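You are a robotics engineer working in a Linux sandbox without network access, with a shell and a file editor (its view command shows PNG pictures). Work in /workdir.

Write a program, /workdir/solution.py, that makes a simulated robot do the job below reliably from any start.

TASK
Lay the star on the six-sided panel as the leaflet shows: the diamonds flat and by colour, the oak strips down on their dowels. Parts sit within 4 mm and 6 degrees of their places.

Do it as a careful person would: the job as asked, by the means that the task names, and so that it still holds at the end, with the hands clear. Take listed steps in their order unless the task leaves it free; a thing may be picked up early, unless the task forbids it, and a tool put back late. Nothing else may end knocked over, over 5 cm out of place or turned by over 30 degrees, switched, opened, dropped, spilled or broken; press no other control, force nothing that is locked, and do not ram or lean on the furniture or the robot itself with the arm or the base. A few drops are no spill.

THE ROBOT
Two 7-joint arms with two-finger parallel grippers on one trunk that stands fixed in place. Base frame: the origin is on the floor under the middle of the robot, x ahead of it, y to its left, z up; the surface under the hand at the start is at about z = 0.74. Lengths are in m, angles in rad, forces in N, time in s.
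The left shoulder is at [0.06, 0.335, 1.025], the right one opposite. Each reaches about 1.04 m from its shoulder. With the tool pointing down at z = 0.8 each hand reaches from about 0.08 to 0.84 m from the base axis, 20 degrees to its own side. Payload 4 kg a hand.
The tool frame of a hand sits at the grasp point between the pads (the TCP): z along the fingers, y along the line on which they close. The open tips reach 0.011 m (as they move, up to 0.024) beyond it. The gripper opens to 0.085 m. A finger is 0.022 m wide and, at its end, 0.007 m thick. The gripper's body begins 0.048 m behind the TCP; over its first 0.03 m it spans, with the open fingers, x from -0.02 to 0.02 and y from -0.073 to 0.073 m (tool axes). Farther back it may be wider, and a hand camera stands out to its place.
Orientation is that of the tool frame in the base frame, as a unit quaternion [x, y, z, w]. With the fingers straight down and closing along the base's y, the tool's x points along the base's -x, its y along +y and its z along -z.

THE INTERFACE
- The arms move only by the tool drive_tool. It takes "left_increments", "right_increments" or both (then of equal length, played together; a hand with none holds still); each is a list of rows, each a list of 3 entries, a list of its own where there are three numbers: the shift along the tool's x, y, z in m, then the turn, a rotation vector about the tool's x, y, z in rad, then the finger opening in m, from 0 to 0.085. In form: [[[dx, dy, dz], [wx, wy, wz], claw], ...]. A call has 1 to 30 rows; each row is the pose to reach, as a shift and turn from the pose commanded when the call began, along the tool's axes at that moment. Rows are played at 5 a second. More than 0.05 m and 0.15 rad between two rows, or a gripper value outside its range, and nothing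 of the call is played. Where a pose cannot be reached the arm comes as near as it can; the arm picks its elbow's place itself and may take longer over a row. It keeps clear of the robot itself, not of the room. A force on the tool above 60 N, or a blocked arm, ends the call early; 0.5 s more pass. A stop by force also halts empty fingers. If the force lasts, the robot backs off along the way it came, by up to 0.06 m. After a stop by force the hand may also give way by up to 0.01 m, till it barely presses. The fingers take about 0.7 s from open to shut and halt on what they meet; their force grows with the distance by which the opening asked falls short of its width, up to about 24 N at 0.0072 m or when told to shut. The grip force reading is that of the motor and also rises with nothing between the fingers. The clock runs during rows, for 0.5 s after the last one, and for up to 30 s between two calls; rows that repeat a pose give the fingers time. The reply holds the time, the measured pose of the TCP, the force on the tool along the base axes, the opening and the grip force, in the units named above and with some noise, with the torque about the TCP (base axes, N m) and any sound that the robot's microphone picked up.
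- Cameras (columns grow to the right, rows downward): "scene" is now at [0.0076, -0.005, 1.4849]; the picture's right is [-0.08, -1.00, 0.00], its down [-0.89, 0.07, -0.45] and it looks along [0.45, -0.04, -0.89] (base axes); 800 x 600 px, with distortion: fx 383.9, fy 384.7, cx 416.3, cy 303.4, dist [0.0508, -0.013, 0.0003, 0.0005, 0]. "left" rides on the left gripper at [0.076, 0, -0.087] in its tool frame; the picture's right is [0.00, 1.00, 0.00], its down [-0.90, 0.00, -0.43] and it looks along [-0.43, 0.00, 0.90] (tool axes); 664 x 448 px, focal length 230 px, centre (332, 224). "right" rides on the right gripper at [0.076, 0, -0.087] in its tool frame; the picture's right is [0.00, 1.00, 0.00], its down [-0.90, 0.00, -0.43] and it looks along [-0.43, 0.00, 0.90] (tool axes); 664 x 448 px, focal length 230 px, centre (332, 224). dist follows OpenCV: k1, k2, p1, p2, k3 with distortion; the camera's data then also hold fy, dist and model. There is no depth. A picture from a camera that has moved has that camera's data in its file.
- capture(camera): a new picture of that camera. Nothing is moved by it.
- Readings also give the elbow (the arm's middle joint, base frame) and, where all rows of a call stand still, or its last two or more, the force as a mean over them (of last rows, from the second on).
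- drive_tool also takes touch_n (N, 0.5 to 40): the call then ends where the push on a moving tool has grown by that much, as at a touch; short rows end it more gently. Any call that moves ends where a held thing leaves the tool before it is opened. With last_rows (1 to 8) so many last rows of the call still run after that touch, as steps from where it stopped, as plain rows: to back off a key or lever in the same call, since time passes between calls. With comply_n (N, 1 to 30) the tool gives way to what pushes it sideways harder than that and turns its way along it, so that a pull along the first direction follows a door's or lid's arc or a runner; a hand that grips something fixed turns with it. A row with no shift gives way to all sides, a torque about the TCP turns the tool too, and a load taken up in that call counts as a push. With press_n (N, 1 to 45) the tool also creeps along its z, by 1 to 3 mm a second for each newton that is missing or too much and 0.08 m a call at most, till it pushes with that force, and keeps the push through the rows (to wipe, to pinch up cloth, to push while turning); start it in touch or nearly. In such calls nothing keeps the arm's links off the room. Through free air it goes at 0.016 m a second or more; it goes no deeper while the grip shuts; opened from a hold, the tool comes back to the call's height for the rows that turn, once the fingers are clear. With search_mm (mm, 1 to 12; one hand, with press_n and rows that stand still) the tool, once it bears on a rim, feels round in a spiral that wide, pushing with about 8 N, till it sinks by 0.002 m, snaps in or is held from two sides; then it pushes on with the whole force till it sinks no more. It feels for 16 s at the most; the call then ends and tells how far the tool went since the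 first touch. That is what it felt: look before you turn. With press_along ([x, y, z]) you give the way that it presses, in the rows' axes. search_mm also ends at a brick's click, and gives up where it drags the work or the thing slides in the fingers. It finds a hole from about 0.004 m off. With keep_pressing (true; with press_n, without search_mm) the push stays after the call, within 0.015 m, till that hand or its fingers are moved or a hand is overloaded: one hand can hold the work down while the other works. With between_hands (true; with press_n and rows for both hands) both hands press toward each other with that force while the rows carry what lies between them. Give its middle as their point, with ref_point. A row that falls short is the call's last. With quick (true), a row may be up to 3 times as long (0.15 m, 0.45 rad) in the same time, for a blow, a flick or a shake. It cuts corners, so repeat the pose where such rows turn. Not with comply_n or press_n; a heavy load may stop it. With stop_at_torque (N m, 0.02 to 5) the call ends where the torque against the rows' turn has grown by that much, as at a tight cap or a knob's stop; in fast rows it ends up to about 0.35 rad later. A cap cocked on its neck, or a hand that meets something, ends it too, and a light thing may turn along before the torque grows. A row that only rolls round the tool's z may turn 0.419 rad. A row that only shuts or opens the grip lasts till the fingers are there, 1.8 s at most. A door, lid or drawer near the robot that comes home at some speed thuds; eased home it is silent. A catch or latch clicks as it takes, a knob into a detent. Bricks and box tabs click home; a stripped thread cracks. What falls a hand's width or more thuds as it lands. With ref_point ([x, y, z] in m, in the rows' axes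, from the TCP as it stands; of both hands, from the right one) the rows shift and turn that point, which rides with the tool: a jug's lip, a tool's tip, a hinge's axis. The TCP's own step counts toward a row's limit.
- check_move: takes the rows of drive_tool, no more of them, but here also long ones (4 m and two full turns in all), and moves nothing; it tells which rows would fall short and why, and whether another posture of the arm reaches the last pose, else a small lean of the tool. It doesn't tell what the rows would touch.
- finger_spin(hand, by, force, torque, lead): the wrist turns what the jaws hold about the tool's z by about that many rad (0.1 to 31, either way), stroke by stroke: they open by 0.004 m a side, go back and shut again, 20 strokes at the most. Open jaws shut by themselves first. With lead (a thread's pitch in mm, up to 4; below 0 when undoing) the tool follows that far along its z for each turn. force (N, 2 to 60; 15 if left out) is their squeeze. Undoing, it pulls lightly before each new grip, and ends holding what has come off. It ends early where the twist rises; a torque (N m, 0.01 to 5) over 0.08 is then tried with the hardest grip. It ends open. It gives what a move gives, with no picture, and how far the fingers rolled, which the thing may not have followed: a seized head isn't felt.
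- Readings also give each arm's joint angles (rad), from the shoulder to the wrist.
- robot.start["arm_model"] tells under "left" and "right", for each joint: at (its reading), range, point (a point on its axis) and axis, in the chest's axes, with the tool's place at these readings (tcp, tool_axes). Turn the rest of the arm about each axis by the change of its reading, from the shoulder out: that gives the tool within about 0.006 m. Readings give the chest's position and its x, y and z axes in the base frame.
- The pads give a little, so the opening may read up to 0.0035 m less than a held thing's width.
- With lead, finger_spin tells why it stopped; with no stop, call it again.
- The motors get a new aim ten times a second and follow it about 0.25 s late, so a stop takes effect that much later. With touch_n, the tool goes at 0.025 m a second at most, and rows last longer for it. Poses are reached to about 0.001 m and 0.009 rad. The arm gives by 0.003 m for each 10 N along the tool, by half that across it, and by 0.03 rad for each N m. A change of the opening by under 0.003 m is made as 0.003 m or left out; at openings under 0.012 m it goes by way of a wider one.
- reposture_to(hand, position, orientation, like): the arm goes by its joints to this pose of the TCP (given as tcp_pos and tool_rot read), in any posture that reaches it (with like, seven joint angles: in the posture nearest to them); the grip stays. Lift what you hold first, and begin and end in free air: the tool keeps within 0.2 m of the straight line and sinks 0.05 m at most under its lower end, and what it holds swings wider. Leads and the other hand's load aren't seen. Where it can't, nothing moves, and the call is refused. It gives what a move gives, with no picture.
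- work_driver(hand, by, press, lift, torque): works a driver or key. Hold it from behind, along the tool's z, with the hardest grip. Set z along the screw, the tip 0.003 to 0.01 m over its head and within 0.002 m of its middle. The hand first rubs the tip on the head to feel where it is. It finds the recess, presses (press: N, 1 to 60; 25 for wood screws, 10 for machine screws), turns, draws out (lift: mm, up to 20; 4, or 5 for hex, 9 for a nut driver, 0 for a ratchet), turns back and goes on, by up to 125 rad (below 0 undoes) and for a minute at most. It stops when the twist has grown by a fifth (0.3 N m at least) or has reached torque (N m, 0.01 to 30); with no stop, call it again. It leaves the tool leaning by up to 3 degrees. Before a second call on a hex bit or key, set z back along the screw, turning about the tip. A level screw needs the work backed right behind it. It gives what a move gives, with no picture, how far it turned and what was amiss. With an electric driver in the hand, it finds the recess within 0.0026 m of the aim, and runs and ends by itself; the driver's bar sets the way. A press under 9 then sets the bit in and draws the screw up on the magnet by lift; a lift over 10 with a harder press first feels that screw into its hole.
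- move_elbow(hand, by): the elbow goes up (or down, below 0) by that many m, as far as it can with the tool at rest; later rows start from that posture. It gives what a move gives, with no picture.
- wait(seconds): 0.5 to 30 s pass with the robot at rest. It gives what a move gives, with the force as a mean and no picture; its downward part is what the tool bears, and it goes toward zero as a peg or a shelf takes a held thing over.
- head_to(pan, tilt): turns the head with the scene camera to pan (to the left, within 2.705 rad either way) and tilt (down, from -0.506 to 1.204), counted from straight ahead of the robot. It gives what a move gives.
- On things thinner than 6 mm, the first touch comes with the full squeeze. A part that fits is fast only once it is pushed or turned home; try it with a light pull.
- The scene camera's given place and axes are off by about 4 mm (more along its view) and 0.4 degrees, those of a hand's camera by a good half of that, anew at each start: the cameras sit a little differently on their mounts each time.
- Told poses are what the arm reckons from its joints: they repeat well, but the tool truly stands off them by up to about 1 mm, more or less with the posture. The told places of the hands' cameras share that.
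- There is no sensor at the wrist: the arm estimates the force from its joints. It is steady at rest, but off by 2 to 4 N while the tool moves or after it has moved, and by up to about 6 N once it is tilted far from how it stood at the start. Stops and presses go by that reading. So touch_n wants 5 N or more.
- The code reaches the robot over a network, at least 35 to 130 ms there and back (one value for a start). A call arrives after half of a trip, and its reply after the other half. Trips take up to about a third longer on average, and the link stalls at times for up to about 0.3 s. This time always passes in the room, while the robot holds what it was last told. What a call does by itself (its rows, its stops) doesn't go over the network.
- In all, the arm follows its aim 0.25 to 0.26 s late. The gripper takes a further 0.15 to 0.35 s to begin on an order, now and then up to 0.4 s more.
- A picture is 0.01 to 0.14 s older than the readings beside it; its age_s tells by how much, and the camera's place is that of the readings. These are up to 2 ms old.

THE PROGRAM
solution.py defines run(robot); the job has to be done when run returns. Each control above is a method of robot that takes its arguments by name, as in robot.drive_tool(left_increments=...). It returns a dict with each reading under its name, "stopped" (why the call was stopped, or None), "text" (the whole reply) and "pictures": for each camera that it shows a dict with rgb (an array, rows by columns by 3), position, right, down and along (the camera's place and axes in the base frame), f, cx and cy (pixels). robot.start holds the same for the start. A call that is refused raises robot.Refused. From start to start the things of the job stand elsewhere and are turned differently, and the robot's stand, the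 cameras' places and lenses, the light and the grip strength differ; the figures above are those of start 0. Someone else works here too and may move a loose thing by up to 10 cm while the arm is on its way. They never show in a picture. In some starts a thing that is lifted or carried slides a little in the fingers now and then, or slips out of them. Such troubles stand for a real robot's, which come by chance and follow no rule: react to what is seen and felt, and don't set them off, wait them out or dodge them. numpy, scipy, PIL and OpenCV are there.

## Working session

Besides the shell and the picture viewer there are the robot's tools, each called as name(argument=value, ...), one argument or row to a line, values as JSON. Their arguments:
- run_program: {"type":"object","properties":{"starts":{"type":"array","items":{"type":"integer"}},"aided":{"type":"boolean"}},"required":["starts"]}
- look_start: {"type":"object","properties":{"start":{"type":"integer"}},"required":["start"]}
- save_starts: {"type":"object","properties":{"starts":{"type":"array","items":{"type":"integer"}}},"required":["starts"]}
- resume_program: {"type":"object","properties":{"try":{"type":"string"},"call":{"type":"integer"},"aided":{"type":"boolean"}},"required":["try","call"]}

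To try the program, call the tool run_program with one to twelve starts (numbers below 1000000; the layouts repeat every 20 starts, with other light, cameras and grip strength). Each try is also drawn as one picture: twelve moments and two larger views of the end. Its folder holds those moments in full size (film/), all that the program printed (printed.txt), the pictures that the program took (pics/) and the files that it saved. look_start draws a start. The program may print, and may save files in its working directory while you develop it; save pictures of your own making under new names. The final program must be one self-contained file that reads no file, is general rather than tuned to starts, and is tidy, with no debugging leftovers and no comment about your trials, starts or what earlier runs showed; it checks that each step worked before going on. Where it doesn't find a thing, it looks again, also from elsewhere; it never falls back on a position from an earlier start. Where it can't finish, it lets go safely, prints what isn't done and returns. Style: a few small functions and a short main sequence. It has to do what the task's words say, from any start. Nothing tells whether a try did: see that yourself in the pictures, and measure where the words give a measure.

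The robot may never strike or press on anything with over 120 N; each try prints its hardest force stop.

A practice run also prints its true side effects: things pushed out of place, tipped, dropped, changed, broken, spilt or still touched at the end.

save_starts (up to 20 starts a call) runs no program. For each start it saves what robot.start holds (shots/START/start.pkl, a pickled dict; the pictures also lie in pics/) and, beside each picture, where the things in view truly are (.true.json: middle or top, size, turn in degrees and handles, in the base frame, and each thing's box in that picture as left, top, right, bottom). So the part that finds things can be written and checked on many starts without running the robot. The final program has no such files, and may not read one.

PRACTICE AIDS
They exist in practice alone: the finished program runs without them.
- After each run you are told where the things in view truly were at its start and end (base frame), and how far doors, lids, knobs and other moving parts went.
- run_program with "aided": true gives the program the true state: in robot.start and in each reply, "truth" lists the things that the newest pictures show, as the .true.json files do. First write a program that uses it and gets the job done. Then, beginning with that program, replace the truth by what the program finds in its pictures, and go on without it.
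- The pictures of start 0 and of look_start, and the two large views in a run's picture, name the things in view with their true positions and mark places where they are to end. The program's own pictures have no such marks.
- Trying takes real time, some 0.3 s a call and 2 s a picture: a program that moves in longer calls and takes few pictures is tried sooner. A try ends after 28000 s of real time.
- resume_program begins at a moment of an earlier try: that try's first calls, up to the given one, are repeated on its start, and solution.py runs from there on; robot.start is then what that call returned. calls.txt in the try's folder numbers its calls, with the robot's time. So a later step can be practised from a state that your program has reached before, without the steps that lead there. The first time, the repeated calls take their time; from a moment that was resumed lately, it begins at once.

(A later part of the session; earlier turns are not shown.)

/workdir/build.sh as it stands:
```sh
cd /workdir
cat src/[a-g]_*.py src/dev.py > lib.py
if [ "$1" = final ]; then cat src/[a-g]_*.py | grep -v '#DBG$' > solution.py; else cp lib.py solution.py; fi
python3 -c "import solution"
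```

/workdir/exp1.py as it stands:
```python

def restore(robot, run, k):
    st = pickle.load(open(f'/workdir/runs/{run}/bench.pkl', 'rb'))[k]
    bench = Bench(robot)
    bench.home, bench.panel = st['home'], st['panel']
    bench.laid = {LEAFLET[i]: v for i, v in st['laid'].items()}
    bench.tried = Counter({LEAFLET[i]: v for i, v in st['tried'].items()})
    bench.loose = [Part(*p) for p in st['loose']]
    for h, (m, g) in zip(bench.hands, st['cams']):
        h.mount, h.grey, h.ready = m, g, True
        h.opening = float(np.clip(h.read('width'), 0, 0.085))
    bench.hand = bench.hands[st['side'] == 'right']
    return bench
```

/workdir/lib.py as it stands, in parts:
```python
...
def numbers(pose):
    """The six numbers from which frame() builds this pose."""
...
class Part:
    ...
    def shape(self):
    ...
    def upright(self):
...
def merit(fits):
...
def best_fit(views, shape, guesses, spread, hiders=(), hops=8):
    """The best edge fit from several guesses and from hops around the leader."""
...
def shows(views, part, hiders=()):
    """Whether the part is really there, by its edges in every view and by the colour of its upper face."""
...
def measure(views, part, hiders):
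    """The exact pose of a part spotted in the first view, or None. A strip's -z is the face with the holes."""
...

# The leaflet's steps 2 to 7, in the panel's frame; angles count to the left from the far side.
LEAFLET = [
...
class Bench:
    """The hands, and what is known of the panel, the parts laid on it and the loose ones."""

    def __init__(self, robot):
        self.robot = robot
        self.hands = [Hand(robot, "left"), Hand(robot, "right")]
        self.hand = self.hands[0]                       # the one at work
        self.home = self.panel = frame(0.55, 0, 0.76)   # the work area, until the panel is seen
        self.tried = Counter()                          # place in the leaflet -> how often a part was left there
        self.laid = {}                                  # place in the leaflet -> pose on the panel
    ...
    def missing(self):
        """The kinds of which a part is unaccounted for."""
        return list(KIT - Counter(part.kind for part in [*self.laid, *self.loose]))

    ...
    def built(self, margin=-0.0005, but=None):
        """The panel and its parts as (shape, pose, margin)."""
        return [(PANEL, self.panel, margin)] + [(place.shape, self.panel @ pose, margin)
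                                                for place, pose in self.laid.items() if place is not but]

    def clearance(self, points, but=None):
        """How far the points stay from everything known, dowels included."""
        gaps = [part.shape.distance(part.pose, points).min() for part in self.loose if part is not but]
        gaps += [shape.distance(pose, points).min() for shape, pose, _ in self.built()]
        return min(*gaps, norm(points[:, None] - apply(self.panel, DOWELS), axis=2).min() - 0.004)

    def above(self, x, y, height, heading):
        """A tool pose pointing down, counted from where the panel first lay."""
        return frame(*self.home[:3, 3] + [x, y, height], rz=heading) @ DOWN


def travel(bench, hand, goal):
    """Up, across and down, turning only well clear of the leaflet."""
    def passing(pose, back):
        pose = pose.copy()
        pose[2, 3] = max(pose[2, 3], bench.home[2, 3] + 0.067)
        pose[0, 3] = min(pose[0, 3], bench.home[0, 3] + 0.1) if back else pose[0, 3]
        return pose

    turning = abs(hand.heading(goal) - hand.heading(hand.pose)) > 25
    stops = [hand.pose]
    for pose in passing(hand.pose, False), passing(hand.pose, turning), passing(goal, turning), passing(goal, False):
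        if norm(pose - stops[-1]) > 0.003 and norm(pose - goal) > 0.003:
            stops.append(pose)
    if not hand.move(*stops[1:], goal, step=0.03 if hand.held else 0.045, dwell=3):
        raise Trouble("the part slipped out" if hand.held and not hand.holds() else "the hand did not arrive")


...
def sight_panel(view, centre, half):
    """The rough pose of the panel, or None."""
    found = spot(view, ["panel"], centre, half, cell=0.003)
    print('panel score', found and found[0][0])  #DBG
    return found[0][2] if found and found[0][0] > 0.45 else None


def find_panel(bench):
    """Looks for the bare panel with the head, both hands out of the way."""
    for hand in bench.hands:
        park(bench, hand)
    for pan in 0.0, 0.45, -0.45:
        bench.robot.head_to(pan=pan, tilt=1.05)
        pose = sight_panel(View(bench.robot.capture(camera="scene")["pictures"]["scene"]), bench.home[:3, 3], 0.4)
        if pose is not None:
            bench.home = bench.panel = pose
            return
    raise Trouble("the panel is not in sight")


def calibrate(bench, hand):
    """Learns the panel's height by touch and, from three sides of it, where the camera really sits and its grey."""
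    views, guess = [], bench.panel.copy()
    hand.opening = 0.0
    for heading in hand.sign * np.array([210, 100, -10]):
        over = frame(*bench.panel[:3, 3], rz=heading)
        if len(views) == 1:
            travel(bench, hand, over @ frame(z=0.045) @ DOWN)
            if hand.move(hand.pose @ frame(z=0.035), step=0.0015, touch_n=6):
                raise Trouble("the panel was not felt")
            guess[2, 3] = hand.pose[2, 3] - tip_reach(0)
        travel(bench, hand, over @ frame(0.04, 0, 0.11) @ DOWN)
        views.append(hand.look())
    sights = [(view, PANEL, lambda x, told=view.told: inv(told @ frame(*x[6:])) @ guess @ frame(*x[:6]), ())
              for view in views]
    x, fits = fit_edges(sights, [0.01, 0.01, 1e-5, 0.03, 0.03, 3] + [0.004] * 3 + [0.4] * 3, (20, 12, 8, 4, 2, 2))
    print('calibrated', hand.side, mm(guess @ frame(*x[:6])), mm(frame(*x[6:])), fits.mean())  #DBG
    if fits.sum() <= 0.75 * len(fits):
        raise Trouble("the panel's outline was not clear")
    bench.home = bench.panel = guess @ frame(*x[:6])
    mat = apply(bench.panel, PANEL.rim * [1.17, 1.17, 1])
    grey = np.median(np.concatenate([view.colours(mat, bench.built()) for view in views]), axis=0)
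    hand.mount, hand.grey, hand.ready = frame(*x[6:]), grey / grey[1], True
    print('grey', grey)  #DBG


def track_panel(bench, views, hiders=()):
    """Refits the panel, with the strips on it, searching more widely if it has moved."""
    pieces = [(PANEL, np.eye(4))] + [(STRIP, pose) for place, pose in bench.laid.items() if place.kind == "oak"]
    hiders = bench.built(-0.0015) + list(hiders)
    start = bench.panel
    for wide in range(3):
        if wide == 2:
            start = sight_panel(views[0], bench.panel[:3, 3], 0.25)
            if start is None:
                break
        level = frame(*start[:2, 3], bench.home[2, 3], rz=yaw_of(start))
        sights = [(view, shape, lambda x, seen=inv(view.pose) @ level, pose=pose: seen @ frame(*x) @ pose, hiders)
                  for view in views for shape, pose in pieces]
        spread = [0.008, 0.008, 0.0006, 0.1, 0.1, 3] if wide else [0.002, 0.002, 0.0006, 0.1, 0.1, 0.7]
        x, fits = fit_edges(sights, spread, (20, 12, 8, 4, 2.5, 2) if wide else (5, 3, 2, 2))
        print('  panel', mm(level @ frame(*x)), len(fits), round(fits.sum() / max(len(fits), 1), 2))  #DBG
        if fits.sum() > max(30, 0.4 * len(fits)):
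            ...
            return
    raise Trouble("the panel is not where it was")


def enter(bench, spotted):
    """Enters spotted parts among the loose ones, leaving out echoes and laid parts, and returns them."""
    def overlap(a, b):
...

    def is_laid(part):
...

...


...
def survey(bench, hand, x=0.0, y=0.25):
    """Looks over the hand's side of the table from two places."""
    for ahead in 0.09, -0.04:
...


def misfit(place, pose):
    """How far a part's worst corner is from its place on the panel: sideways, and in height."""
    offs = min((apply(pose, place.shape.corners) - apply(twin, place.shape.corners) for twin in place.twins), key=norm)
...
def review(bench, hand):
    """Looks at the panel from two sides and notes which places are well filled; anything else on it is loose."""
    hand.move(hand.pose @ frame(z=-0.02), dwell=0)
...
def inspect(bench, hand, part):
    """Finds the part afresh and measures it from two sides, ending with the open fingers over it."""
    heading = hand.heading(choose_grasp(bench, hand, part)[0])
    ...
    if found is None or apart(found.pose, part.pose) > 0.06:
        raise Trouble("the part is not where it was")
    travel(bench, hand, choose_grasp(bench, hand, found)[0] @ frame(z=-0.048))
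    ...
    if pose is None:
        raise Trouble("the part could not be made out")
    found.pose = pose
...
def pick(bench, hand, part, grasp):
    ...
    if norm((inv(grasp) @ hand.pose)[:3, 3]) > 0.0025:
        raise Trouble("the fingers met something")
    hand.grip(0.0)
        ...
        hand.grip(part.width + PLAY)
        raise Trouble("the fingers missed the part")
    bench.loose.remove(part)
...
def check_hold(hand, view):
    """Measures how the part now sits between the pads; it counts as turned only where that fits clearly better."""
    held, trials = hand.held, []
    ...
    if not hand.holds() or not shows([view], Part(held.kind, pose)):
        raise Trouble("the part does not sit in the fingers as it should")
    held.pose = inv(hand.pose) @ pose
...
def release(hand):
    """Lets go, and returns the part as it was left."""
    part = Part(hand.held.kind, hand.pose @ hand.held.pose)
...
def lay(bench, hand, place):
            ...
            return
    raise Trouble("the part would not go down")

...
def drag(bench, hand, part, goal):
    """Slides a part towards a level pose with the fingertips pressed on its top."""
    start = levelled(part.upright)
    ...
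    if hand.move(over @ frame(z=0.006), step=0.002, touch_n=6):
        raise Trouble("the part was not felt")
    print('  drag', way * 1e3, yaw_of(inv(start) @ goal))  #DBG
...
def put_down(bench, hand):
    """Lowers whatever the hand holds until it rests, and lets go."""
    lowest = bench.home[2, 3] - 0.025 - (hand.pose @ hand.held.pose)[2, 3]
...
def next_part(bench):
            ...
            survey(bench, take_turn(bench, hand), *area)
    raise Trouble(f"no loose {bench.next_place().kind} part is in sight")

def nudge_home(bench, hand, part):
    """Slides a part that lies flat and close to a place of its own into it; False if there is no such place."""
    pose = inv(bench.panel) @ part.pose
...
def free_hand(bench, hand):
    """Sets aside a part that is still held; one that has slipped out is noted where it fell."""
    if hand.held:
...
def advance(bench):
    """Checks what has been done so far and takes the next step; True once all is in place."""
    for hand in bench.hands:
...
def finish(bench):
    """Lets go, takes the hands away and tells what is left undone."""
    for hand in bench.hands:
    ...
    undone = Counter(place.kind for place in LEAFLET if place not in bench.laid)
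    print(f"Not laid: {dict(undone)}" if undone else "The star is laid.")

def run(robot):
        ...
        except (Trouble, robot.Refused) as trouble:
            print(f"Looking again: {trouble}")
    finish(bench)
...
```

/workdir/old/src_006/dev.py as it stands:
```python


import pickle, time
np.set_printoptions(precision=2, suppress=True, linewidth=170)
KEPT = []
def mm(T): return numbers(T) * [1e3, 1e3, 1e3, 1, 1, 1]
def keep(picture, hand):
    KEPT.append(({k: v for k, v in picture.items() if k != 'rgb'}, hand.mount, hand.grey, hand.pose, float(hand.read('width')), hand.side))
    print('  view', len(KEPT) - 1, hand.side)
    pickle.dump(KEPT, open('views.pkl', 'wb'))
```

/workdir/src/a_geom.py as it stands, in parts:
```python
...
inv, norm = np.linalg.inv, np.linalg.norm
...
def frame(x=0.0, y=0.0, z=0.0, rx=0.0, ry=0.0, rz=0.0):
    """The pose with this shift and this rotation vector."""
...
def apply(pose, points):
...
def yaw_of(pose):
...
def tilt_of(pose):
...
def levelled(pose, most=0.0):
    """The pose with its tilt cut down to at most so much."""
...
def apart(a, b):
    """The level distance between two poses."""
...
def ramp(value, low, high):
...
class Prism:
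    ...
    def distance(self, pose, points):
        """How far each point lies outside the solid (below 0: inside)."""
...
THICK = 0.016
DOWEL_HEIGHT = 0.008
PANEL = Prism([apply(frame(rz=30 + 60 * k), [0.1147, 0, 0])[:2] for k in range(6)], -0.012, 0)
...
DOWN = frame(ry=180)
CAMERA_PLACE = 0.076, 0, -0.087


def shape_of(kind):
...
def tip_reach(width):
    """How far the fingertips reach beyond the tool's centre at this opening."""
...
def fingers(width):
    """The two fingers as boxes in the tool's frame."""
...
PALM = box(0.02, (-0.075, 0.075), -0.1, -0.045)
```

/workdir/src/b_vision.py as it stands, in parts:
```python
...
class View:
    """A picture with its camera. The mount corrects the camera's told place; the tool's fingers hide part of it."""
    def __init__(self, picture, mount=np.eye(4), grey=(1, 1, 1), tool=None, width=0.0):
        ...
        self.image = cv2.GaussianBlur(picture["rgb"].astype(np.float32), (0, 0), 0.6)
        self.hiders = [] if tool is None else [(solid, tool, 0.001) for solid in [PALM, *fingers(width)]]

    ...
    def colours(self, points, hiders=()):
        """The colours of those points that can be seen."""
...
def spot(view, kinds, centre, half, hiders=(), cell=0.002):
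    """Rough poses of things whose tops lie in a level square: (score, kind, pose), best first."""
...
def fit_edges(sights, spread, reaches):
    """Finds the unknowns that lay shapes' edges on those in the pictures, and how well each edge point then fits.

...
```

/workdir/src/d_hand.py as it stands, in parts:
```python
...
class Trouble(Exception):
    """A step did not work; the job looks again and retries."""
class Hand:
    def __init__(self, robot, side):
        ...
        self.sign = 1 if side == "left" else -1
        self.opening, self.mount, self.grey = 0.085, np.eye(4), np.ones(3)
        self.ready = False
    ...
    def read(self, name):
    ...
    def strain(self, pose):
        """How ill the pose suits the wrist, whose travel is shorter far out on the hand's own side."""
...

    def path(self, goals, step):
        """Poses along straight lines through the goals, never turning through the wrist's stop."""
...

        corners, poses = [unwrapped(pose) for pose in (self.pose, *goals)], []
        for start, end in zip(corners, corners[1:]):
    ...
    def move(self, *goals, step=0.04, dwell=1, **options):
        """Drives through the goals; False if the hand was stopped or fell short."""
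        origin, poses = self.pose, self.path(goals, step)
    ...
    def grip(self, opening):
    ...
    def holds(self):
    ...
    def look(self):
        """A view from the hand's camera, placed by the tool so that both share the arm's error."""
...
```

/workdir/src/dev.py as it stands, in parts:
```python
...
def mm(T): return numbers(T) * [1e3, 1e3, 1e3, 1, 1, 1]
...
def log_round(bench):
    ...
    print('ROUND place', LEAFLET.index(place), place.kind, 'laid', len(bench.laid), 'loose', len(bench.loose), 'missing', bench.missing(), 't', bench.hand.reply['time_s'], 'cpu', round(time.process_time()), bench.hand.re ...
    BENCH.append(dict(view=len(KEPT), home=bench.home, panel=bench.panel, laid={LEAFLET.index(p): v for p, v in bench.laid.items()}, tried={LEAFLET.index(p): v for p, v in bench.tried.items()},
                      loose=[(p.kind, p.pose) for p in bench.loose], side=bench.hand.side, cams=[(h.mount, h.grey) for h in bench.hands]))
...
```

```bash
cd /workdir && cp -r src old/src_011 && python3 - <<'E'
import re
def sub(path, old, new, count=1):
    s=open(path).read()
    assert old in s, (path, old)
    open(path,'w').write(s.replace(old,new,count))
# ---- geometry
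sub('src/a_geom.py','CAMERA_PLACE = 0.076, 0, -0.087\n','''CAMERA_PLACE = 0.076, 0, -0.087
ARM, WRIST = 0.726, 0.33    # from the shoulder to the wrist with the elbow a little bent, and on to the pads
''')
# ---- view keeps its tool
sub('src/b_vision.py','''        self.hiders = [] if tool is None''','''        self.tool = tool
        self.hiders = [] if tool is None''')
# ---- hand
sub('src/d_hand.py','''        self.opening, self.mount''','''        self.shoulder = np.array([0.06, self.sign * 0.335, 1.025])
        self.opening, self.mount''')
sub('src/d_hand.py','''    def path(self, goals, step):''','''    def lean(self, pose):
        """The turn towards the shoulder that the tool needs for the arm to reach this far."""
        inward = self.shoulder - apply(pose, [0, 0, 0.02])
        far, axis = norm(inward), np.cross(inward, pose[:3, 2])
        cosines = -pose[:3, 2] @ inward / far, (far ** 2 + WRIST ** 2 - ARM ** 2) / (2 * far * WRIST)
        angle, allowed = np.degrees(np.arccos(np.clip(cosines, -1, 1)))
        return max(angle - allowed, 0) * axis / (norm(axis) + 1e-9)

    def reachable(self, pose):
        pads = apply(pose, [0, 0, 0.02])
        return frame(*pads, *self.lean(pose)) @ frame(*-pads) @ pose

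    def path(self, goals, step):''')
sub('src/d_hand.py','''for pose in (self.pose, *goals)], []''','''for pose in (self.pose, *map(self.reachable, goals))], []''')
sub('src/d_hand.py','''"""Drives through the goals; False if the hand was stopped or fell short."""''','''"""Drives through the goals, leaning where they are far; False if the hand was stopped or fell short."""''')
E
cat > src/e_bench.py <<'E'


# ---------------------------------------------------------------- the work place

def strip_at(angle):
    return Part("oak", frame(rz=angle) @ frame(0.0913, 0, THICK / 2, rz=-90))


def star_at(kind, angle):
    return Part(kind, frame(rz=angle) @ frame(0.0415, 0, THICK / 2))


def cream_at(angle):
    return Part("cream", frame(rz=angle) @ frame(0.0719, 0, THICK / 2, rz=90))


# The leaflet's steps 2 to 7, in the panel's frame; angles count to the left from the far side.
LEAFLET = [
    strip_at(0), strip_at(60), strip_at(-60),
    cream_at(30), cream_at(-30),
    star_at("teal", 0), star_at("orange", 60), star_at("blue", -60),
    cream_at(90), cream_at(-90), star_at("blue", 120), star_at("orange", -120), star_at("teal", 180),
    cream_at(150), cream_at(-150),
    strip_at(120), strip_at(-120), strip_at(180),
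]
KIT = Counter(place.kind for place in LEAFLET)
DOWELS = np.array([apply(place.pose, [x, 0, -0.003]) for place in LEAFLET if place.kind == "oak" for x in (-0.03, 0.03)])


class Bench:
    """The hands, and what is known of the panel, the parts laid on it and the loose ones."""

    def __init__(self, robot):
        self.robot = robot
        self.hands = [Hand(robot, "left"), Hand(robot, "right")]
        self.hand = self.hands[0]                       # the one at work
        self.home = self.panel = frame(0.55, 0, 0.76)   # the work area, until the panel is seen
        self.pressed = []                               # places of the leaflet where a part was felt to be down
        self.laid = []                                  # those of them where it was then seen to sit well
        self.loose = []
        self.visits = []                                # where the hands have gone for a part
        self.best, self.setbacks = -1, 0                # the most parts laid so far, and the rounds since

    def next_place(self):
        return next((place for place in LEAFLET if place not in self.laid), None)

    def missing(self):
        """The kinds of which a part is unaccounted for."""
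        return list(KIT - Counter(part.kind for part in [*self.laid, *self.loose]))

    def on_panel(self, part):
        return apart(part.pose, self.panel) < 0.13

    def visits_to(self, part):
        return sum(apart(part.pose, pose) < 0.025 for pose in self.visits)

    def built(self, margin=-0.0005, but=None):
        """The panel and its parts as (shape, pose, margin)."""
        return [(PANEL, self.panel, margin)] + [(place.shape, self.panel @ place.pose, margin)
                                                for place in self.laid if place is not but]

    def clearance(self, points, but=None):
        """How far the points stay from everything known, dowels included."""
        gaps = [part.shape.distance(part.pose, points).min() for part in self.loose if part is not but]
        gaps += [shape.distance(pose, points).min() for shape, pose, _ in self.built()]
        return min(*gaps, norm(points[:, None] - apply(self.panel, DOWELS), axis=2).min() - 0.004)

    def above(self, x, y, height, heading):
        """A tool pose pointing down, counted from where the panel first lay."""
        return frame(*self.home[:3, 3] + [x, y, height], rz=heading) @ DOWN


def travel(bench, hand, goal):
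    """Up, across and down, turning only well clear of the leaflet."""
    def passing(pose, back):
        pose = pose.copy()
        pose[2, 3] = max(pose[2, 3], bench.home[2, 3] + 0.067)
        pose[0, 3] = min(pose[0, 3], bench.home[0, 3] + 0.1) if back else pose[0, 3]
        return pose

    turning = abs(hand.heading(goal) - hand.heading(hand.pose)) > 25
    stops = [hand.pose]
    for pose in passing(hand.pose, False), passing(hand.pose, turning), passing(goal, turning), passing(goal, False):
        if norm(pose - stops[-1]) > 0.003 and norm(pose - goal) > 0.003:
            stops.append(pose)
    if not hand.move(*stops[1:], goal, step=0.03 if hand.held else 0.045, dwell=3):
        raise Trouble("the part slipped out" if hand.held and not hand.holds() else "the hand did not arrive")


def withdraw(hand):
    """Draws the fingers straight back from whatever they were at, and brings the tool upright."""
    back = hand.pose @ frame(z=-0.02)
    hand.move(back, levelled(frame(z=0.02) @ back @ DOWN) @ DOWN, step=0.015)


def park(bench, hand):
    rest = bench.above(-0.05, hand.sign * 0.42, 0.22, hand.sign * 60)
    if norm(hand.pose - rest) > 0.1:
        travel(bench, hand, rest)


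def take_turn(bench, hand):
    for other in bench.hands:
        if other is not hand:
            park(bench, other)
    bench.hand = hand
    return hand


def look_from(bench, hand, stops):
    """A view from each of these tool poses, the nearest first."""
    views = []
    for stop in sorted(stops, key=lambda pose: apart(pose, hand.pose)):
        travel(bench, hand, stop)
        views.append(hand.look())
    return views


# ---------------------------------------------------------------- finding the panel and the parts

def sight_panel(view, centre, half):
    """The rough pose of the panel, or None."""
    found = spot(view, ["panel"], centre, half, cell=0.003)
    print('panel score', found and found[0][0])  #DBG
    return found[0][2] if found and found[0][0] > 0.45 else None


def find_panel(bench):
    """Looks for the bare panel with the head, both hands out of the way."""
    for hand in bench.hands:
        park(bench, hand)
    for pan in 0.0, 0.45, -0.45:
        bench.robot.head_to(pan=pan, tilt=1.05)
        pose = sight_panel(View(bench.robot.capture(camera="scene")["pictures"]["scene"]), bench.home[:3, 3], 0.4)
        if pose is not None:
            bench.home = bench.panel = pose
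            return
    raise Trouble("the panel is not in sight")


def calibrate(bench, hand):
    """Learns the panel's height by touch and, from three sides of it, where the camera really sits and its grey."""
    views, guess = [], bench.panel.copy()
    hand.opening = 0.0
    for heading in hand.sign * np.array([210, 100, -10]):
        over = frame(*bench.panel[:3, 3], rz=heading)
        if len(views) == 1:
            travel(bench, hand, over @ frame(z=0.045) @ DOWN)
            if hand.move(hand.pose @ frame(z=0.035), step=0.0015, touch_n=6):
                raise Trouble("the panel was not felt")
            guess[2, 3] = hand.pose[2, 3] - tip_reach(0)
        views += look_from(bench, hand, [over @ frame(0.04, 0, 0.11) @ DOWN])
    sights = [(view, PANEL, lambda x, told=view.told: inv(told @ frame(*x[6:])) @ guess @ frame(*x[:6]), ())
              for view in views]
    x, fits = fit_edges(sights, [0.01, 0.01, 1e-5, 0.03, 0.03, 3] + [0.004] * 3 + [0.4] * 3, (20, 12, 8, 4, 2, 2))
    print('calibrated', hand.side, mm(guess @ frame(*x[:6])), mm(frame(*x[6:])), fits.mean())  #DBG
    if fits.sum() <= 0.75 * len(fits):
        raise Trouble("the panel's outline was not clear")
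    bench.home = bench.panel = guess @ frame(*x[:6])
    mat = apply(bench.panel, PANEL.rim * [1.17, 1.17, 1])
    grey = np.median(np.concatenate([view.colours(mat, bench.built()) for view in views]), axis=0)
    hand.mount, hand.grey, hand.ready = frame(*x[6:]), grey / grey[1], True
    print('grey', grey)  #DBG


def track_panel(bench, views):
    """Refits the panel, with the strips on it, searching more widely if it has moved."""
    pieces = [Part("panel", np.eye(4))] + [place for place in bench.laid if place.kind == "oak"]
    hiders, start = bench.built(-0.0015), bench.panel
    for wide in range(3):
        if wide == 2:
            start = sight_panel(views[0], bench.panel[:3, 3], 0.25)
            if start is None:
                break
        level = frame(*start[:2, 3], bench.home[2, 3], rz=yaw_of(start))
        sights = [(view, piece.shape, lambda x, seen=inv(view.pose) @ level, at=piece.pose: seen @ frame(*x) @ at, hiders)
                  for view in views for piece in pieces]
        spread = [0.008, 0.008, 0.0006, 0.1, 0.1, 3] if wide else [0.002, 0.002, 0.0006, 0.1, 0.1, 0.7]
        x, fits = fit_edges(sights, spread, (20, 12, 8, 4, 2.5, 2) if wide else (5, 3, 2, 2))
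        print('  panel', mm(level @ frame(*x)), len(fits), round(fits.sum() / max(len(fits), 1), 2))  #DBG
        if fits.sum() > max(30, 0.4 * len(fits)):
            bench.panel = level @ frame(*x)
            return
    raise Trouble("the panel is not where it was")


def enter(bench, spotted):
    """Enters spotted parts among the loose ones, leaving out echoes and laid parts, and returns them."""
    def overlap(a, b):
        return a.kind == b.kind and (apart(a.pose, b.pose) < 0.03 or b.shape.distance(b.pose, a.pose[:3, 3]) < 0.002)

    def is_laid(part):
        pose = inv(bench.panel) @ part.pose
        return any(place.kind == part.kind and apart(pose, place.pose) < 0.02 and abs(pose[:3, 0] @ place.pose[:3, 0]) > 0.95
                   for place in bench.laid)

    fresh = []
    for score, kind, pose in sorted(spotted, key=lambda item: -item[0]):
        if score > 0.27 and not any(overlap(Part(kind, pose), other) for other in fresh):
            fresh.append(Part(kind, pose))
            print('   spot', kind, round(float(score), 2), mm(pose)[[0, 1, 2, 5]]) if not is_laid(fresh[-1]) and not any(overlap(fresh[-1], o) for o in bench.loose) else 0  #DBG
    fresh = [part for part in fresh if not is_laid(part)]
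    bench.loose = fresh + [old for old in bench.loose if not any(overlap(old, part) for part in fresh)]
    return fresh


def note_parts(bench, view, centre, half, sought=()):
    """Notes the parts that this view shows on the board and, of the kinds sought or missing, on the panel."""
    covered = [(PANEL, bench.panel @ frame(z=0.012), 0)]
    fresh = enter(bench, spot(view, KIT, [*centre, bench.home[2, 3] + 0.002], half, covered))
    kinds = sorted({*sought, *bench.missing()})
    fresh += enter(bench, [item for rise in (0.014, 0.023, 0.032)
                           for item in spot(view, kinds, bench.panel[:3, 3] + [0, 0, rise], 0.17)])
    return [part for part in fresh if part in bench.loose]


def survey(bench, hand, x=0.0, y=0.25):
    """Looks over the hand's side of the table from two places."""
    for ahead in 0.09, -0.04:
        travel(bench, hand, bench.above(x + ahead + 0.04, hand.sign * y, 0.2, hand.sign * 5))
        note_parts(bench, hand.look(), bench.home[:2, 3] + [x + ahead - 0.03, hand.sign * y], 0.26)


def misfit(place, pose):
    """How far a part's worst corner is from its place on the panel: sideways, and in height."""
    offs = min((apply(pose, place.shape.corners) - apply(twin, place.shape.corners) for twin in place.twins), key=norm)
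    return norm(offs[:, :2], axis=1).max(), abs(offs[:, 2]).max()


def sits_well(bench, views, place):
    """Whether the views show a part of the right kind lying flat in this place."""
    hiders, spread = bench.built(but=place), np.array([0.002, 0.002, 0.002, 1.5, 1.5, 2])
    shifts = (0, 0), (0.007, 0), (-0.007, 0), (0, 0.006), (0, -0.006)
    pose = best_fit(views, place.shape, [bench.panel @ place.pose @ frame(*shift) for shift in shifts], spread, hiders, 0)
    sideways, upwards = misfit(place, inv(bench.panel) @ pose)
    print('  placed', LEAFLET.index(place), place.kind, mm(inv(bench.panel @ place.pose) @ pose), np.array([sideways, upwards]) * 1e3, end='')  #DBG
    return shows(views, Part(place.kind, pose), hiders) and sideways < 0.0036 and upwards < 0.0065


def review(bench, hand):
    """Looks at the panel from two sides and notes which places are well filled; anything else on it is loose."""
    withdraw(hand)
    hand.opening = 0.085
    over = frame(*bench.panel[:3, 3], rz=hand.sign * np.clip(hand.sign * hand.heading(hand.pose), 0, 240))
    views = look_from(bench, hand, [over @ frame(0.035, side, 0.13) @ DOWN for side in (-0.055, 0.055)])
    track_panel(bench, views)
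    bench.loose = [part for part in bench.loose if not bench.on_panel(part)]
    bench.laid = bench.pressed
    bench.laid = [place for place in bench.pressed if sits_well(bench, views, place)]
    if len(bench.laid) > bench.best:
        bench.best, bench.setbacks = len(bench.laid), 0
    if bench.setbacks or bench.missing():
        note_parts(bench, views[bench.setbacks % 2], bench.panel[:2, 3], 0.24, KIT if bench.setbacks else ())
E
cat > src/f_handling.py <<'E'


# ---------------------------------------------------------------- picking up

GRIP_DEPTH = 0.007      # fingers take a part by its upper half, so that they can stay above its neighbours
PLAY = 0.011            # how much wider than the part they open
HOVER = 0.034           # a carried part's height over the panel


def fingertips(width):
    return np.concatenate([finger.points for finger in fingers(width)[:4]])


def choose_grasp(bench, hand, part):
    """The tool pose across the part that best suits the fingers, the camera and the arm, and the fingers' room."""
    place, tips, options = bench.next_place(), fingertips(part.width + PLAY), []
    dice = np.random.default_rng(bench.setbacks)    # after repeated setbacks, other ways get their chance
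    angles, shifts = ((0, 180), (0, 0.015, -0.015)) if part.kind == "oak" else ((30, -30, 150, -150), (0, 0.008, -0.008))
    for angle, shift in product(angles, shifts):
        hold = frame(rz=angle) @ frame(shift, 0, THICK / 2 - GRIP_DEPTH + tip_reach(part.width)) @ DOWN
        square = levelled(part.upright, 30) @ hold
        lean = norm(hand.lean(square))
        grasp = hand.reachable(square) @ frame(z=0.004 * ramp(lean, 4, 16))    # a slanting grip goes deeper
        room = bench.clearance(apply(grasp, tips), part)
        camera_ahead = apply(grasp, CAMERA_PLACE)[0] - bench.home[0, 3]
        cost = 1e3 * max(0.003 - room, 0) + 50 * abs(shift) + 40 * max(camera_ahead - 0.17, 0)
        cost += 0.2 * lean + hand.strain(grasp)
        if part.kind == place.kind and not part.roll:
            cost += min(hand.strain(bench.panel @ twin @ hold) for twin in place.twins)
        options.append((cost + dice.uniform(0, 1.5) * (bench.setbacks > 1), grasp, room))
    print('  grasp', np.array(min(o[0] for o in options)), hand.heading(min(options, key=lambda o: o[0])[1]).round(), min(options, key=lambda o: o[0])[2].round(4), mm(inv(part.upright) @ min(options, key=lambda o: o[0])[1] @ DOWN))  #DBG
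    return min(options, key=lambda option: option[0])[1:]


def inspect(bench, hand, part):
    """Finds the part afresh and measures it from two sides, ending with the open fingers over it."""
    heading = hand.heading(choose_grasp(bench, hand, part)[0])
    aside = 0.055 * (1 if np.sin(np.radians(heading)) > 0 else -1)
    hand.opening = part.width + PLAY
    bench.loose.remove(part)
    views = look_from(bench, hand, [frame(*part.pose[:3, 3], rz=heading) @ frame(0.03, aside, 0.115) @ DOWN])
    fresh = note_parts(bench, views[0], part.pose[:2, 3], 0.17, [part.kind] * bench.on_panel(part))
    near = [other for other in fresh if other.kind == part.kind and apart(other.pose, part.pose) < 0.06]
    if not near:
        raise Trouble("the part is not where it was")
    found = min(near, key=lambda other: apart(other.pose, part.pose))
    views += look_from(bench, hand, [choose_grasp(bench, hand, found)[0] @ frame(z=-0.048)])
    pose = measure(views, found, bench.built())
    if pose is None:
        raise Trouble("the part could not be made out")
    found.pose = pose
    if tilt_of(found.upright) < 3:
        found.pose = levelled(found.upright) @ frame(rx=-found.roll)
    return found


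def pick(bench, hand, part, grasp):
    travel(bench, hand, grasp @ frame(z=-0.035))
    hand.move(grasp, step=0.004, touch_n=8)
    if (inv(hand.pose) @ part.pose)[2, 3] > tip_reach(part.width) + 0.0035:
        raise Trouble("the fingers met something")
    hand.grip(0.0)
    excess = hand.read("width") - part.width
    print('  gripped', hand.read('width'), mm(inv(grasp) @ hand.pose))  #DBG
    if not -0.004 < excess < 0.007:
        hand.grip(part.width + PLAY)
        raise Trouble("the fingers missed the part")
    bench.loose.remove(part)
    seat = inv(hand.pose) @ part.pose
    face = max(part.shape.normals @ seat[:3, :3].T, key=lambda normal: normal[1])
    seat[:3, :3], seat[1, 3] = Rotation.align_vectors([0, 1, 0], face)[0].as_matrix() @ seat[:3, :3], 0
    hand.held = Part(part.kind, seat)
    if excess > 0.001:
        raise Trouble("the part is held askew")


def check_hold(hand, views):
    """Measures how the part now sits between the pads; it counts as turned only where that fits clearly better."""
    held, trials = hand.held, []
    middle, eye = frame(*held.pose[:3, 3]), inv(views[0].pose) @ views[0].tool
    for x, z, pitch in (0, 0, 0), (0.006, 0, 0), (-0.006, 0, 0), (0, 0.004, 0), (0, 0, 1), (0, 0, 10), (0, 0, -10):
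        def seat(change, start=middle @ frame(x, 0, z, ry=pitch)):
            return start @ frame(*change) @ inv(middle) @ held.pose

        sights = [(view, held.shape, lambda change: eye @ seat(change), ()) for view in views]
        change, fits = fit_edges(sights, [0.004, 0.0005, 0.0015, 0.2, 5 if pitch else 0.2, 0.4], (7, 4, 2.5, 2))
        trials.append((merit(fits) - 0.08 * len(fits) * bool(pitch), seat(change)))
    pose = max(trials, key=lambda trial: trial[0])[1]
    print('  hold', mm(inv(middle) @ pose @ inv(held.pose) @ middle), 'z', round(held.pose[2, 3] * 1e3, 1), np.array([t[0] for t in trials]), hand.read('width'), end='')  #DBG
    if not hand.holds() or not shows(views[-1:], Part(held.kind, hand.pose @ pose)):
        raise Trouble("the part does not sit in the fingers as it should")
    held.pose = pose
    for view in views:
        view.hiders.append((held.shape, view.tool @ pose, 0.001))


# ---------------------------------------------------------------- putting down

def release(hand):
    """Lets go, and returns the part as it was left."""
    part = Part(hand.held.kind, hand.pose @ hand.held.pose)
    hand.move(hand.pose @ frame(z=-0.001))
    hand.grip(min(hand.read("width") + 0.007, 0.085))
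    hand.held = None
    return part


def aim(bench, hand, place):
    """Looks past the held part from both sides, and returns the tool pose that seats it in its place."""
    def seating():
        tool = min((bench.panel @ twin @ inv(hand.held.pose) for twin in place.twins), key=hand.strain)
        lowest = apply(inv(bench.panel) @ tool, fingertips(place.width))[:, 2].min()
        if tilt_of(tool @ DOWN) > 12 or lowest < 0.004:
            raise Trouble("the part needs a better grip")
        if norm(hand.lean(frame(z=0.02) @ tool)) > 0:
            raise Trouble("the place is out of this hand's reach")
        return tool

    views = look_from(bench, hand, [frame(z=HOVER) @ seating() @ frame(y=aside) for aside in (-0.025, 0.025)])
    check_hold(hand, views)
    track_panel(bench, views)
    return seating()


def lower(bench, hand, place, seated):
    """Brings the part down a little short of its place, slides it home and feels for the way in; True once it is in."""
    outward = 0.003 * place.pose[:3, 1] if place.kind == "oak" else [-0.004, 0, 0]
    short = frame(*bench.panel[:3, :3] @ outward)
    tips = apply(seated, fingertips(place.width))
    entry = frame(z=max(DOWEL_HEIGHT, bench.panel[2, 3] + THICK - tips[:, 2].min()) + 0.003) @ seated
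    allowed = 0.012 if bench.clearance(tips) < 0.001 else 0.003    # the fingers may come to rest on the neighbours
    hand.move(frame(z=0.024) @ short @ seated, step=0.005, dwell=2)
    if not hand.move(short @ entry, entry, step=0.002, touch_n=8):
        print('  blocked', mm(inv(seated) @ hand.pose))  #DBG
        return False
    around = [apply(frame(rz=angle), [0.0016, 0, 0]) for angle in (90, 270, 30, 210, 150, 330) if place.kind == "oak"]
    for shift in [(0, 0, 0), *around]:
        hand.move(entry @ frame(*shift), step=0.004, dwell=3)
        hand.move(frame(z=-0.002) @ seated @ frame(*shift), step=0.0015, touch_n=8)
        print('  down', np.array(shift[:2]) * 1e3, mm(inv(seated) @ hand.pose), 'entry', round((entry - seated)[2, 3] * 1e3, 1), allowed)  #DBG
        if hand.pose[2, 3] - seated[2, 3] < allowed:
            return hand.holds()
    return False


def press_down(bench, hand, place):
    """Presses on the part at this place with the shut fingers, and notes whether it is right down."""
    over = frame(*apply(bench.panel @ place.pose, [0, 0, THICK / 2 + tip_reach(0)]), rz=hand.heading(hand.pose)) @ DOWN
    hand.move(over @ frame(z=-0.02), step=0.01)
    hand.grip(0.0)
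    hand.move(over @ frame(z=0.003), step=0.003, touch_n=6)
    hand.move(hand.pose, dwell=4, press_n=12)
    print('  pressed', round((hand.pose[2, 3] - over[2, 3]) * 1e3, 2))  #DBG
    bench.pressed = [other for other in bench.pressed if other is not place]
    if abs(hand.pose[2, 3] - over[2, 3]) > 0.003:
        raise Trouble("the part is not down")
    bench.pressed.append(place)


def lay(bench, hand, place):
    if not any(lower(bench, hand, place, aim(bench, hand, place)) for _ in range(2)):
        raise Trouble("the part would not go down")
    release(hand)
    press_down(bench, hand, place)


def drag(bench, hand, part, goal):
    """Slides a part towards a level pose with the fingertips pressed on its top."""
    start = levelled(part.upright)
    over = min((start @ frame(z=THICK / 2 + tip_reach(0.02), rz=turn) @ DOWN for turn in (90, -90)), key=hand.strain)
    way = (goal - start)[:2, 3]
    way *= 1 + 0.0015 / (norm(way) + 0.0005)    # the fingers give a little before the part follows
    hand.opening = 0.02 * (part.kind != "oak")
    travel(bench, hand, over @ frame(z=-0.025))
    if hand.move(over @ frame(z=0.01), step=0.002, touch_n=6):
        raise Trouble("the part was not felt")
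    print('  drag', way * 1e3, yaw_of(inv(start) @ goal))  #DBG
    hand.move(frame(*way) @ hand.pose @ frame(rz=-yaw_of(inv(start) @ goal)), step=0.002, press_n=6)
    part.pose = frame(*way) @ part.pose


def put_down(bench, hand):
    """Lowers whatever the hand holds until it rests, and lets go."""
    lowest = bench.home[2, 3] - 0.025 - (hand.pose @ hand.held.pose)[2, 3]
    hand.move(frame(z=lowest) @ hand.pose, step=0.003, touch_n=6)
    bench.loose.append(release(hand))


def set_aside(bench, hand):
    """Lays the held part on a roomy spot of the board. A strip that lay on its side or its back is set down
    tipped past its balance, so that it falls a quarter turn towards its holes."""
    roll = Part(hand.held.kind, DOWN @ hand.held.pose).roll
    seat = hand.held.pose @ frame(rx=roll)
    tipped = frame(rz=yaw_of(DOWN @ seat), z=-0.004) @ frame(rx=np.clip(roll, -56, 56))
    tools = [bench.above(x, hand.sign * y, 0, hand.sign * heading) @ DOWN @ tipped @ inv(seat)
             for x in np.arange(-0.09, 0.08, 0.02) for y in np.arange(0.2, 0.33, 0.02) for heading in (10, 90, 180)]
    bulk = np.r_[apply(seat, hand.held.shape.points * [1, 2, 1]), fingertips(hand.held.width), PALM.points]

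    def cost(tool):
        ahead = tool[0, 3] - bench.home[0, 3]
        return hand.strain(tool) + 4 * ahead + 3 * abs(tool[0, 2]) - 150 * min(bench.clearance(apply(tool, bulk)), 0.02)

    print('  aside', roll, mm(min(tools, key=cost) @ DOWN), bench.clearance(apply(min(tools, key=cost), bulk)))  #DBG
    travel(bench, hand, frame(z=0.03) @ min(tools, key=cost))
    put_down(bench, hand)
E
cat > src/g_main.py <<'E'


# ---------------------------------------------------------------- the job

def effort(bench, hand, part):
    """How ill it suits this hand to fetch the part and to lay it in the next place."""
    place = bench.panel @ bench.next_place().pose
    fetch, put = (frame(*pose[:2, 3], bench.home[2, 3] + 0.06) @ DOWN for pose in (part.pose, place))
    across = [max(hand.sign * (bench.home - pose)[1, 3], 0) for pose in (fetch, put)]
    return (norm(fetch[:3, 3] - hand.shoulder) + 0.1 * norm(hand.lean(fetch)) + 2 * hand.lean(put).any()
            + 3 * across[0] + across[1] + 0.05 * (hand is not bench.hand) + 0.15 * bench.visits_to(part))


def next_job(bench):
    """A hand and the topmost stray on the panel, else the handiest part for the next place; looks around for one."""
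    for area in (0, 0.25), (0, 0.06), (-0.08, 0.42), (0.06, 0.42), None:
        strays = [part for part in bench.loose if bench.on_panel(part) and bench.visits_to(part) < 6]
        parts = sorted(strays, key=lambda part: part.pose[2, 3])[-1:]
        parts = parts or [part for part in bench.loose if part.kind == bench.next_place().kind]
        if parts:
            return min(product(bench.hands, parts), key=lambda job: effort(bench, *job))
        for hand in bench.hands if area else ():
            survey(bench, take_turn(bench, hand), *area)
    raise Trouble(f"no loose {bench.next_place().kind} part is in sight")


def nudge_home(bench, hand, part):
    """Slides a part that lies flat and close to a place of its own into it; False if there is no such place."""
    pose = inv(bench.panel) @ part.pose
    for place in [*bench.pressed, bench.next_place()]:
        sideways, upwards = misfit(place, pose)
        if place.kind == part.kind and sideways < (0.006 if part.kind == "oak" else 0.016) and upwards < 0.0065:
            drag(bench, hand, part, bench.panel @ min(place.twins, key=lambda twin: norm(twin - pose)))
            press_down(bench, hand, place)
            return True
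    return False


def handle(bench, hand, part):
    """Does with one loose part what it needs next: a nudge, more room, or picking up and, if it is ready, its place."""
    bench.visits.append(part.pose)
    part, place = inspect(bench, take_turn(bench, hand), part), bench.next_place()
    if nudge_home(bench, hand, part):
        return
    grasp, room = choose_grasp(bench, hand, part)
    if room < -0.001:
        shifts = [frame(rz=angle) @ frame(-0.015, rz=-angle) for angle in range(0, 360, 30)]
        rim = apply(part.upright, part.shape.rim)
        drag(bench, hand, part, max(shifts, key=lambda s: bench.clearance(apply(s, rim), part)) @ levelled(part.upright))
        return
    pick(bench, hand, part, grasp)
    if part.kind == place.kind and not part.roll and not any(map(bench.on_panel, bench.loose)):
        lay(bench, hand, place)


def free_hand(bench, hand):
    """Sets aside a part that is still held; one that has slipped out is noted where it fell."""
    if hand.held:
        hand.grip(0.0)
        if hand.holds():
            set_aside(bench, hand)
        else:
            bench.loose.append(Part(hand.held.kind, frame(*hand.pose[:2, 3], bench.home[2, 3] - 0.004)))
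            hand.held = None


def advance(bench):
    """Checks what has been done so far and takes the next step; True once all is in place."""
    for hand in bench.hands:
        if not hand.ready:
            find_panel(bench)
            calibrate(bench, take_turn(bench, hand))
            survey(bench, hand)
    free_hand(bench, bench.hand)
    review(bench, bench.hand)
    if bench.next_place() is None:
        return True
    log_round(bench)  #DBG
    handle(bench, *next_job(bench))
    return False


def finish(bench):
    """Lets go, takes the hands away and tells what is left undone."""
    for hand in bench.hands:
        with suppress(Trouble, bench.robot.Refused):
            if hand.held:
                put_down(bench, hand)
            park(bench, hand)
    undone = Counter(place.kind for place in LEAFLET if place not in bench.laid)
    print(f"Not laid: {dict(undone)}" if undone else "The star is laid.")


def run(robot):
    bench = Bench(robot)
    while bench.setbacks < 12:
        bench.setbacks += 1
        try:
            if advance(bench):
                break
        except (Trouble, robot.Refused) as trouble:
            print(f"Looking again: {trouble}")
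    finish(bench)
E
python3 - <<'E'
s=open('/workdir/src/dev.py').read()
s=s.replace("laid={LEAFLET.index(p): v for p, v in bench.laid.items()}, tried={LEAFLET.index(p): v for p, v in bench.tried.items()},","laid=[LEAFLET.index(p) for p in bench.laid], tried=[LEAFLET.index(p) for p in bench.pressed],")
open('/workdir/src/dev.py','w').write(s)
s=open('/workdir/exp1.py').read()
s=s.replace("{LEAFLET[i]: v for i, v in st['laid'].items()}","[LEAFLET[i] for i in st['laid']]").replace("bench.tried = Counter({LEAFLET[i]: v for i, v in st['tried'].items()})","bench.pressed = [LEAFLET[i] for i in st['tried']]")
open('/workdir/exp1.py','w').write(s)
E
sh build.sh; grep -n -E "ROUND|roll|gripped|view" runs/011_start5/printed.txt | cut -c1-110 | sed -n 15,50p
```

```text
43:  view 13 right 90.9
44:  view 14 right 92.8
46:ROUND place 0 oak laid 0 loose 18 missing [] t 92.8 cpu 18 [ 0.52  0.7  -0.48  1.45  0.35  1.07  0.41]
48:  view 15 right 99.7
51:  view 16 right 102.3
54:  measure oak [ 666.9  -134.08  746.63    0.33   -1.51   88.51] roll 0
57:  gripped 0.0159 [-0.78  0.22 -1.07  0.    0.32 -0.19]
58:  view 17 right 116.8
65:  view 18 right 137.0
66:  view 19 right 138.9
69:ROUND place 1 oak laid 1 loose 17 missing [] t 138.9 cpu 20 [ 0.51  0.7  -0.46  1.46  0.34  1.07  0.53]
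71:  view 20 right 141.4
74:  view 21 right 144.2
77:  measure oak [ 572.2  -212.42  755.89    1.39   -1.73  -89.95] roll 0
80:  gripped 0.0159 [-0.58  0.6   0.29  0.   -0.32 -0.12]
81:  view 22 right 155.1
88:  view 23 right 175.3
89:  view 24 right 177.2
93:ROUND place 2 oak laid 2 loose 16 missing [] t 177.2 cpu 21 [ 0.31  0.79 -0.68  1.37  0.51  1.15  1.57]
95:  view 25 left 183.0
98:  view 26 left 185.6
101:  measure oak [669.5  291.5  748.25  -1.38  -0.7   97.36] roll -90
104:  gripped 0.0159 [ 0.91  0.02  0.45  0.07  0.25 -0.18]
105:  view 27 left 213.2
106:  view 28 left 215.1
110:ROUND place 2 oak laid 2 loose 16 missing [] t 215.1 cpu 23 [ 0.07  1.   -1.14  1.29  0.89  1.37  1.8 ]
112:  view 29 left 222.1
115:  view 30 left 225.0
118:  measure oak [474.34 313.76 755.76   1.14  -0.06  10.15] roll -90
121:  gripped 0.0159 [ 0.48 -0.05  0.56  0.22  0.13  0.06]
122:  view 31 left 254.9
123:  view 32 left 256.8
127:ROUND place 2 oak laid 2 loose 16 missing [] t 256.8 cpu 25 [ 0.09  0.99 -1.11  1.28  0.87  1.37  1.81]
129:  view 33 left 263.8
132:  view 34 left 266.3
135:  measure oak [475.25 309.4  755.13  -3.74   0.02  10.26] roll -90
```

```bash
cd /workdir && python3 - <<'E'
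def sub(path, old, new, count=1):
    s=open(path).read()
    assert old in s, (path, old)
    open(path,'w').write(s.replace(old,new,count))
sub('src/e_bench.py','''    def built(self''','''    def strays(self):
        """The loose parts on the panel, the topmost first, but for sightings that have often come to nothing."""
        parts = [part for part in self.loose if self.on_panel(part) and self.visits_to(part) < 6]
        return sorted(parts, key=lambda part: -part.pose[2, 3])

    def built(self''')
sub('src/g_main.py','''        strays = [part for part in bench.loose if bench.on_panel(part) and bench.visits_to(part) < 6]
        parts = sorted(strays, key=lambda part: part.pose[2, 3])[-1:]
        parts = parts or [part''','''        parts = bench.strays()[:1] or [part''')
sub('src/g_main.py','not any(map(bench.on_panel, bench.loose))','not bench.strays()')
E
sh build.sh; grep -E " 177\.[0-9] s" runs/011_start5/calls.txt
cat > exp2.py <<'E'

def run(robot):
    bench = restore(robot, '011_start5', 2)
    hand = take_turn(bench, bench.hands[0])
    part = min(bench.loose, key=lambda p: apart(p.pose, frame(0.669, 0.291)))
    handle(bench, hand, part)
    for heading in (10, 50, 90, 130, 180, 220):
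        for roll in (56, -56):
            out = []
            for x, y in (-0.09, 0.2), (-0.09, 0.32), (0.07, 0.2), (0.07, 0.32):
                goal = bench.above(x, y, 0.02, heading) @ frame(rx=roll)
                up = bench.above(x, y, 0.07, heading)
                ps = hand.path([frame(z=0.05) @ hand.pose, up, frame(z=0.05) @ goal, goal], 0.05)
                ps = ps[::-1][::max(1, (len(ps) + 29) // 30)][::-1]
                rows = [numbers(inv(hand.pose) @ p) for p in ps]
                r = robot.check_move(left_increments=[[w[:3].tolist(), np.radians(w[3:]).tolist(), 0.0] for w in rows])
                out.append(r['text'][:70].replace('\n', '|'))
            print(heading, roll, goal[:3, 2].round(2), out)
    print(r)
    set_aside(bench, hand)
    hand.look()
    withdraw(hand)
    hand.look()
E
cat lib.py exp1.py exp2.py > solution.py
```

```text
94 177.2 s drive_tool
95 177.3 s capture
```

resume_program(
  try="011_start5",
  call=94,
)

```text
start 5: the program crashed; ended at 183 s after 3 calls; force stops 0; side effects: none; picture: runs/015_start5/film.png
truly, at the start (base frame, m): oak edge strip middle [0.667, -0.134, 0.748], turned 89.0 degrees; oak edge strip middle [0.669, 0.291, 0.748], turned 97.0 degrees; oak edge strip middle [0.662, -0.286, 0.755], turned -162.0 degrees; oak edge strip middle [0.628, 0.451, 0.757], turned 178.0 degrees; oak edge strip middle [0.572, -0.213, 0.757], turned -90.0 degrees; oak edge strip middle [0.572, 0.357, 0.757], turned -90.0 degrees; teal diamond middle [0.49, -0.123, 0.757], turned -6.0 degrees; orange diamond middle [0.385, 0.362, 0.757], turned 1.0 degrees; blue diamond middle [0.49, 0.457, 0.757], turned -5.0 degrees; teal diamond middle [0.379, -0.348, 0.757], turned 33.0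 degrees; orange diamond middle [0.385, 0.267, 0.757], turned -4.0 degrees; blue diamond middle [0.49, -0.218, 0.757], turned 3.0 degrees; cream diamond middle [0.338, -0.117, 0.757], turned 85.0 degrees; cream diamond middle [0.353, -0.251, 0.757], turned 156.0 degrees; cream diamond middle [0.385, 0.457, 0.757], turned -2.0 degrees; cream diamond middle [0.49, 0.267, 0.757], turned 5.0 degrees
truly, at the end (base frame, m): oak edge strip middle [0.577, 0.074, 0.769], turned -90.0 degrees; oak edge strip middle [0.669, 0.291, 0.748], turned 97.0 degrees; oak edge strip middle [0.662, -0.286, 0.755], turned -162.0 degrees; oak edge strip middle [0.628, 0.451, 0.757], turned 178.0 degrees; oak edge strip middle [0.53, 0.153, 0.769], turned -30.0 degrees; oak edge strip middle [0.572, 0.357, 0.757], turned -90.0 degrees; teal diamond middle [0.49, -0.123, 0.757], turned -6.0 degrees; orange diamond middle [0.385, 0.362, 0.757], turned 1.0 degrees; blue diamond middle [0.49, 0.457, 0.757], turned -5.0 degrees; teal diamond middle [0.379, -0.348, 0.757], turned 33.0 degrees; orange diamond middle [0.385, 0.267, 0.757], turned -4.0 degrees; blue diamond middle [0.49, -0.218, 0.757], turned 3.0 degrees; cream diamond middle [0.338, -0.117, 0.757], turned 85.0 degrees; cream diamond middle [0.353, -0.251, 0.757], turned 156.0 degrees; cream diamond middle [0.385, 0.457, 0.757], turned -2.0 degrees; cream diamond middle [0.49, 0.267, 0.757], turned 5.0 degrees
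  grasp 1.3348455791484408 100.0 0.0529 [ -0.   0.  25.   0.  -0. 180.]
  view 0 left 182.8
Traceback (most recent call last):
  File "solution.py", line 1051, in run
    handle(bench, hand, part)
    ~~~~~~^^^^^^^^^^^^^^^^^^^
  File "solution.py", line 951, in handle
    part, place = inspect(bench, take_turn(bench, hand), part), bench.next_place()
                  ~~~~~~~^^^^^^^^^^^^^^^^^^^^^^^^^^^^^^^^^^^^^
  File "solution.py", line 748, in inspect
    fresh = note_parts(bench, views[0], part.pose[:2, 3], 0.17, [part.kind] * bench.on_panel(part))
                                                                ~~~~~~~~~~~~^~~~~~~~~~~~~~~~~~~~~~
TypeError: can't multiply sequence by non-int of type 'numpy.bool'
```

```bash
cd /workdir && cat > ed.py <<'E'
def sub(path, old, new, count=1):
    s=open('/workdir/src/'+path).read()
    assert old in s, (path, old)
    open('/workdir/src/'+path,'w').write(s.replace(old,new,count))
E
python3 - <<'E'
from ed import sub
sub('f_handling.py','[part.kind] * bench.on_panel(part))','[part.kind] if bench.on_panel(part) else [])')
sub('e_bench.py','''    fresh += enter(bench, [item for rise in (0.014, 0.023, 0.032)
                           for item in spot(view, kinds, bench.panel[:3, 3] + [0, 0, rise], 0.17)])
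''','''    raised = [item for rise in (0.014, 0.023, 0.032) for item in spot(view, kinds, bench.panel[:3, 3] + [0, 0, rise], 0.17)]
    fresh += enter(bench, [item for item in raised if apart(item[2], bench.panel) < 0.14])
''')
E
sh build.sh; cat lib.py exp1.py exp2.py > solution.py
```

```text
(no output)
```

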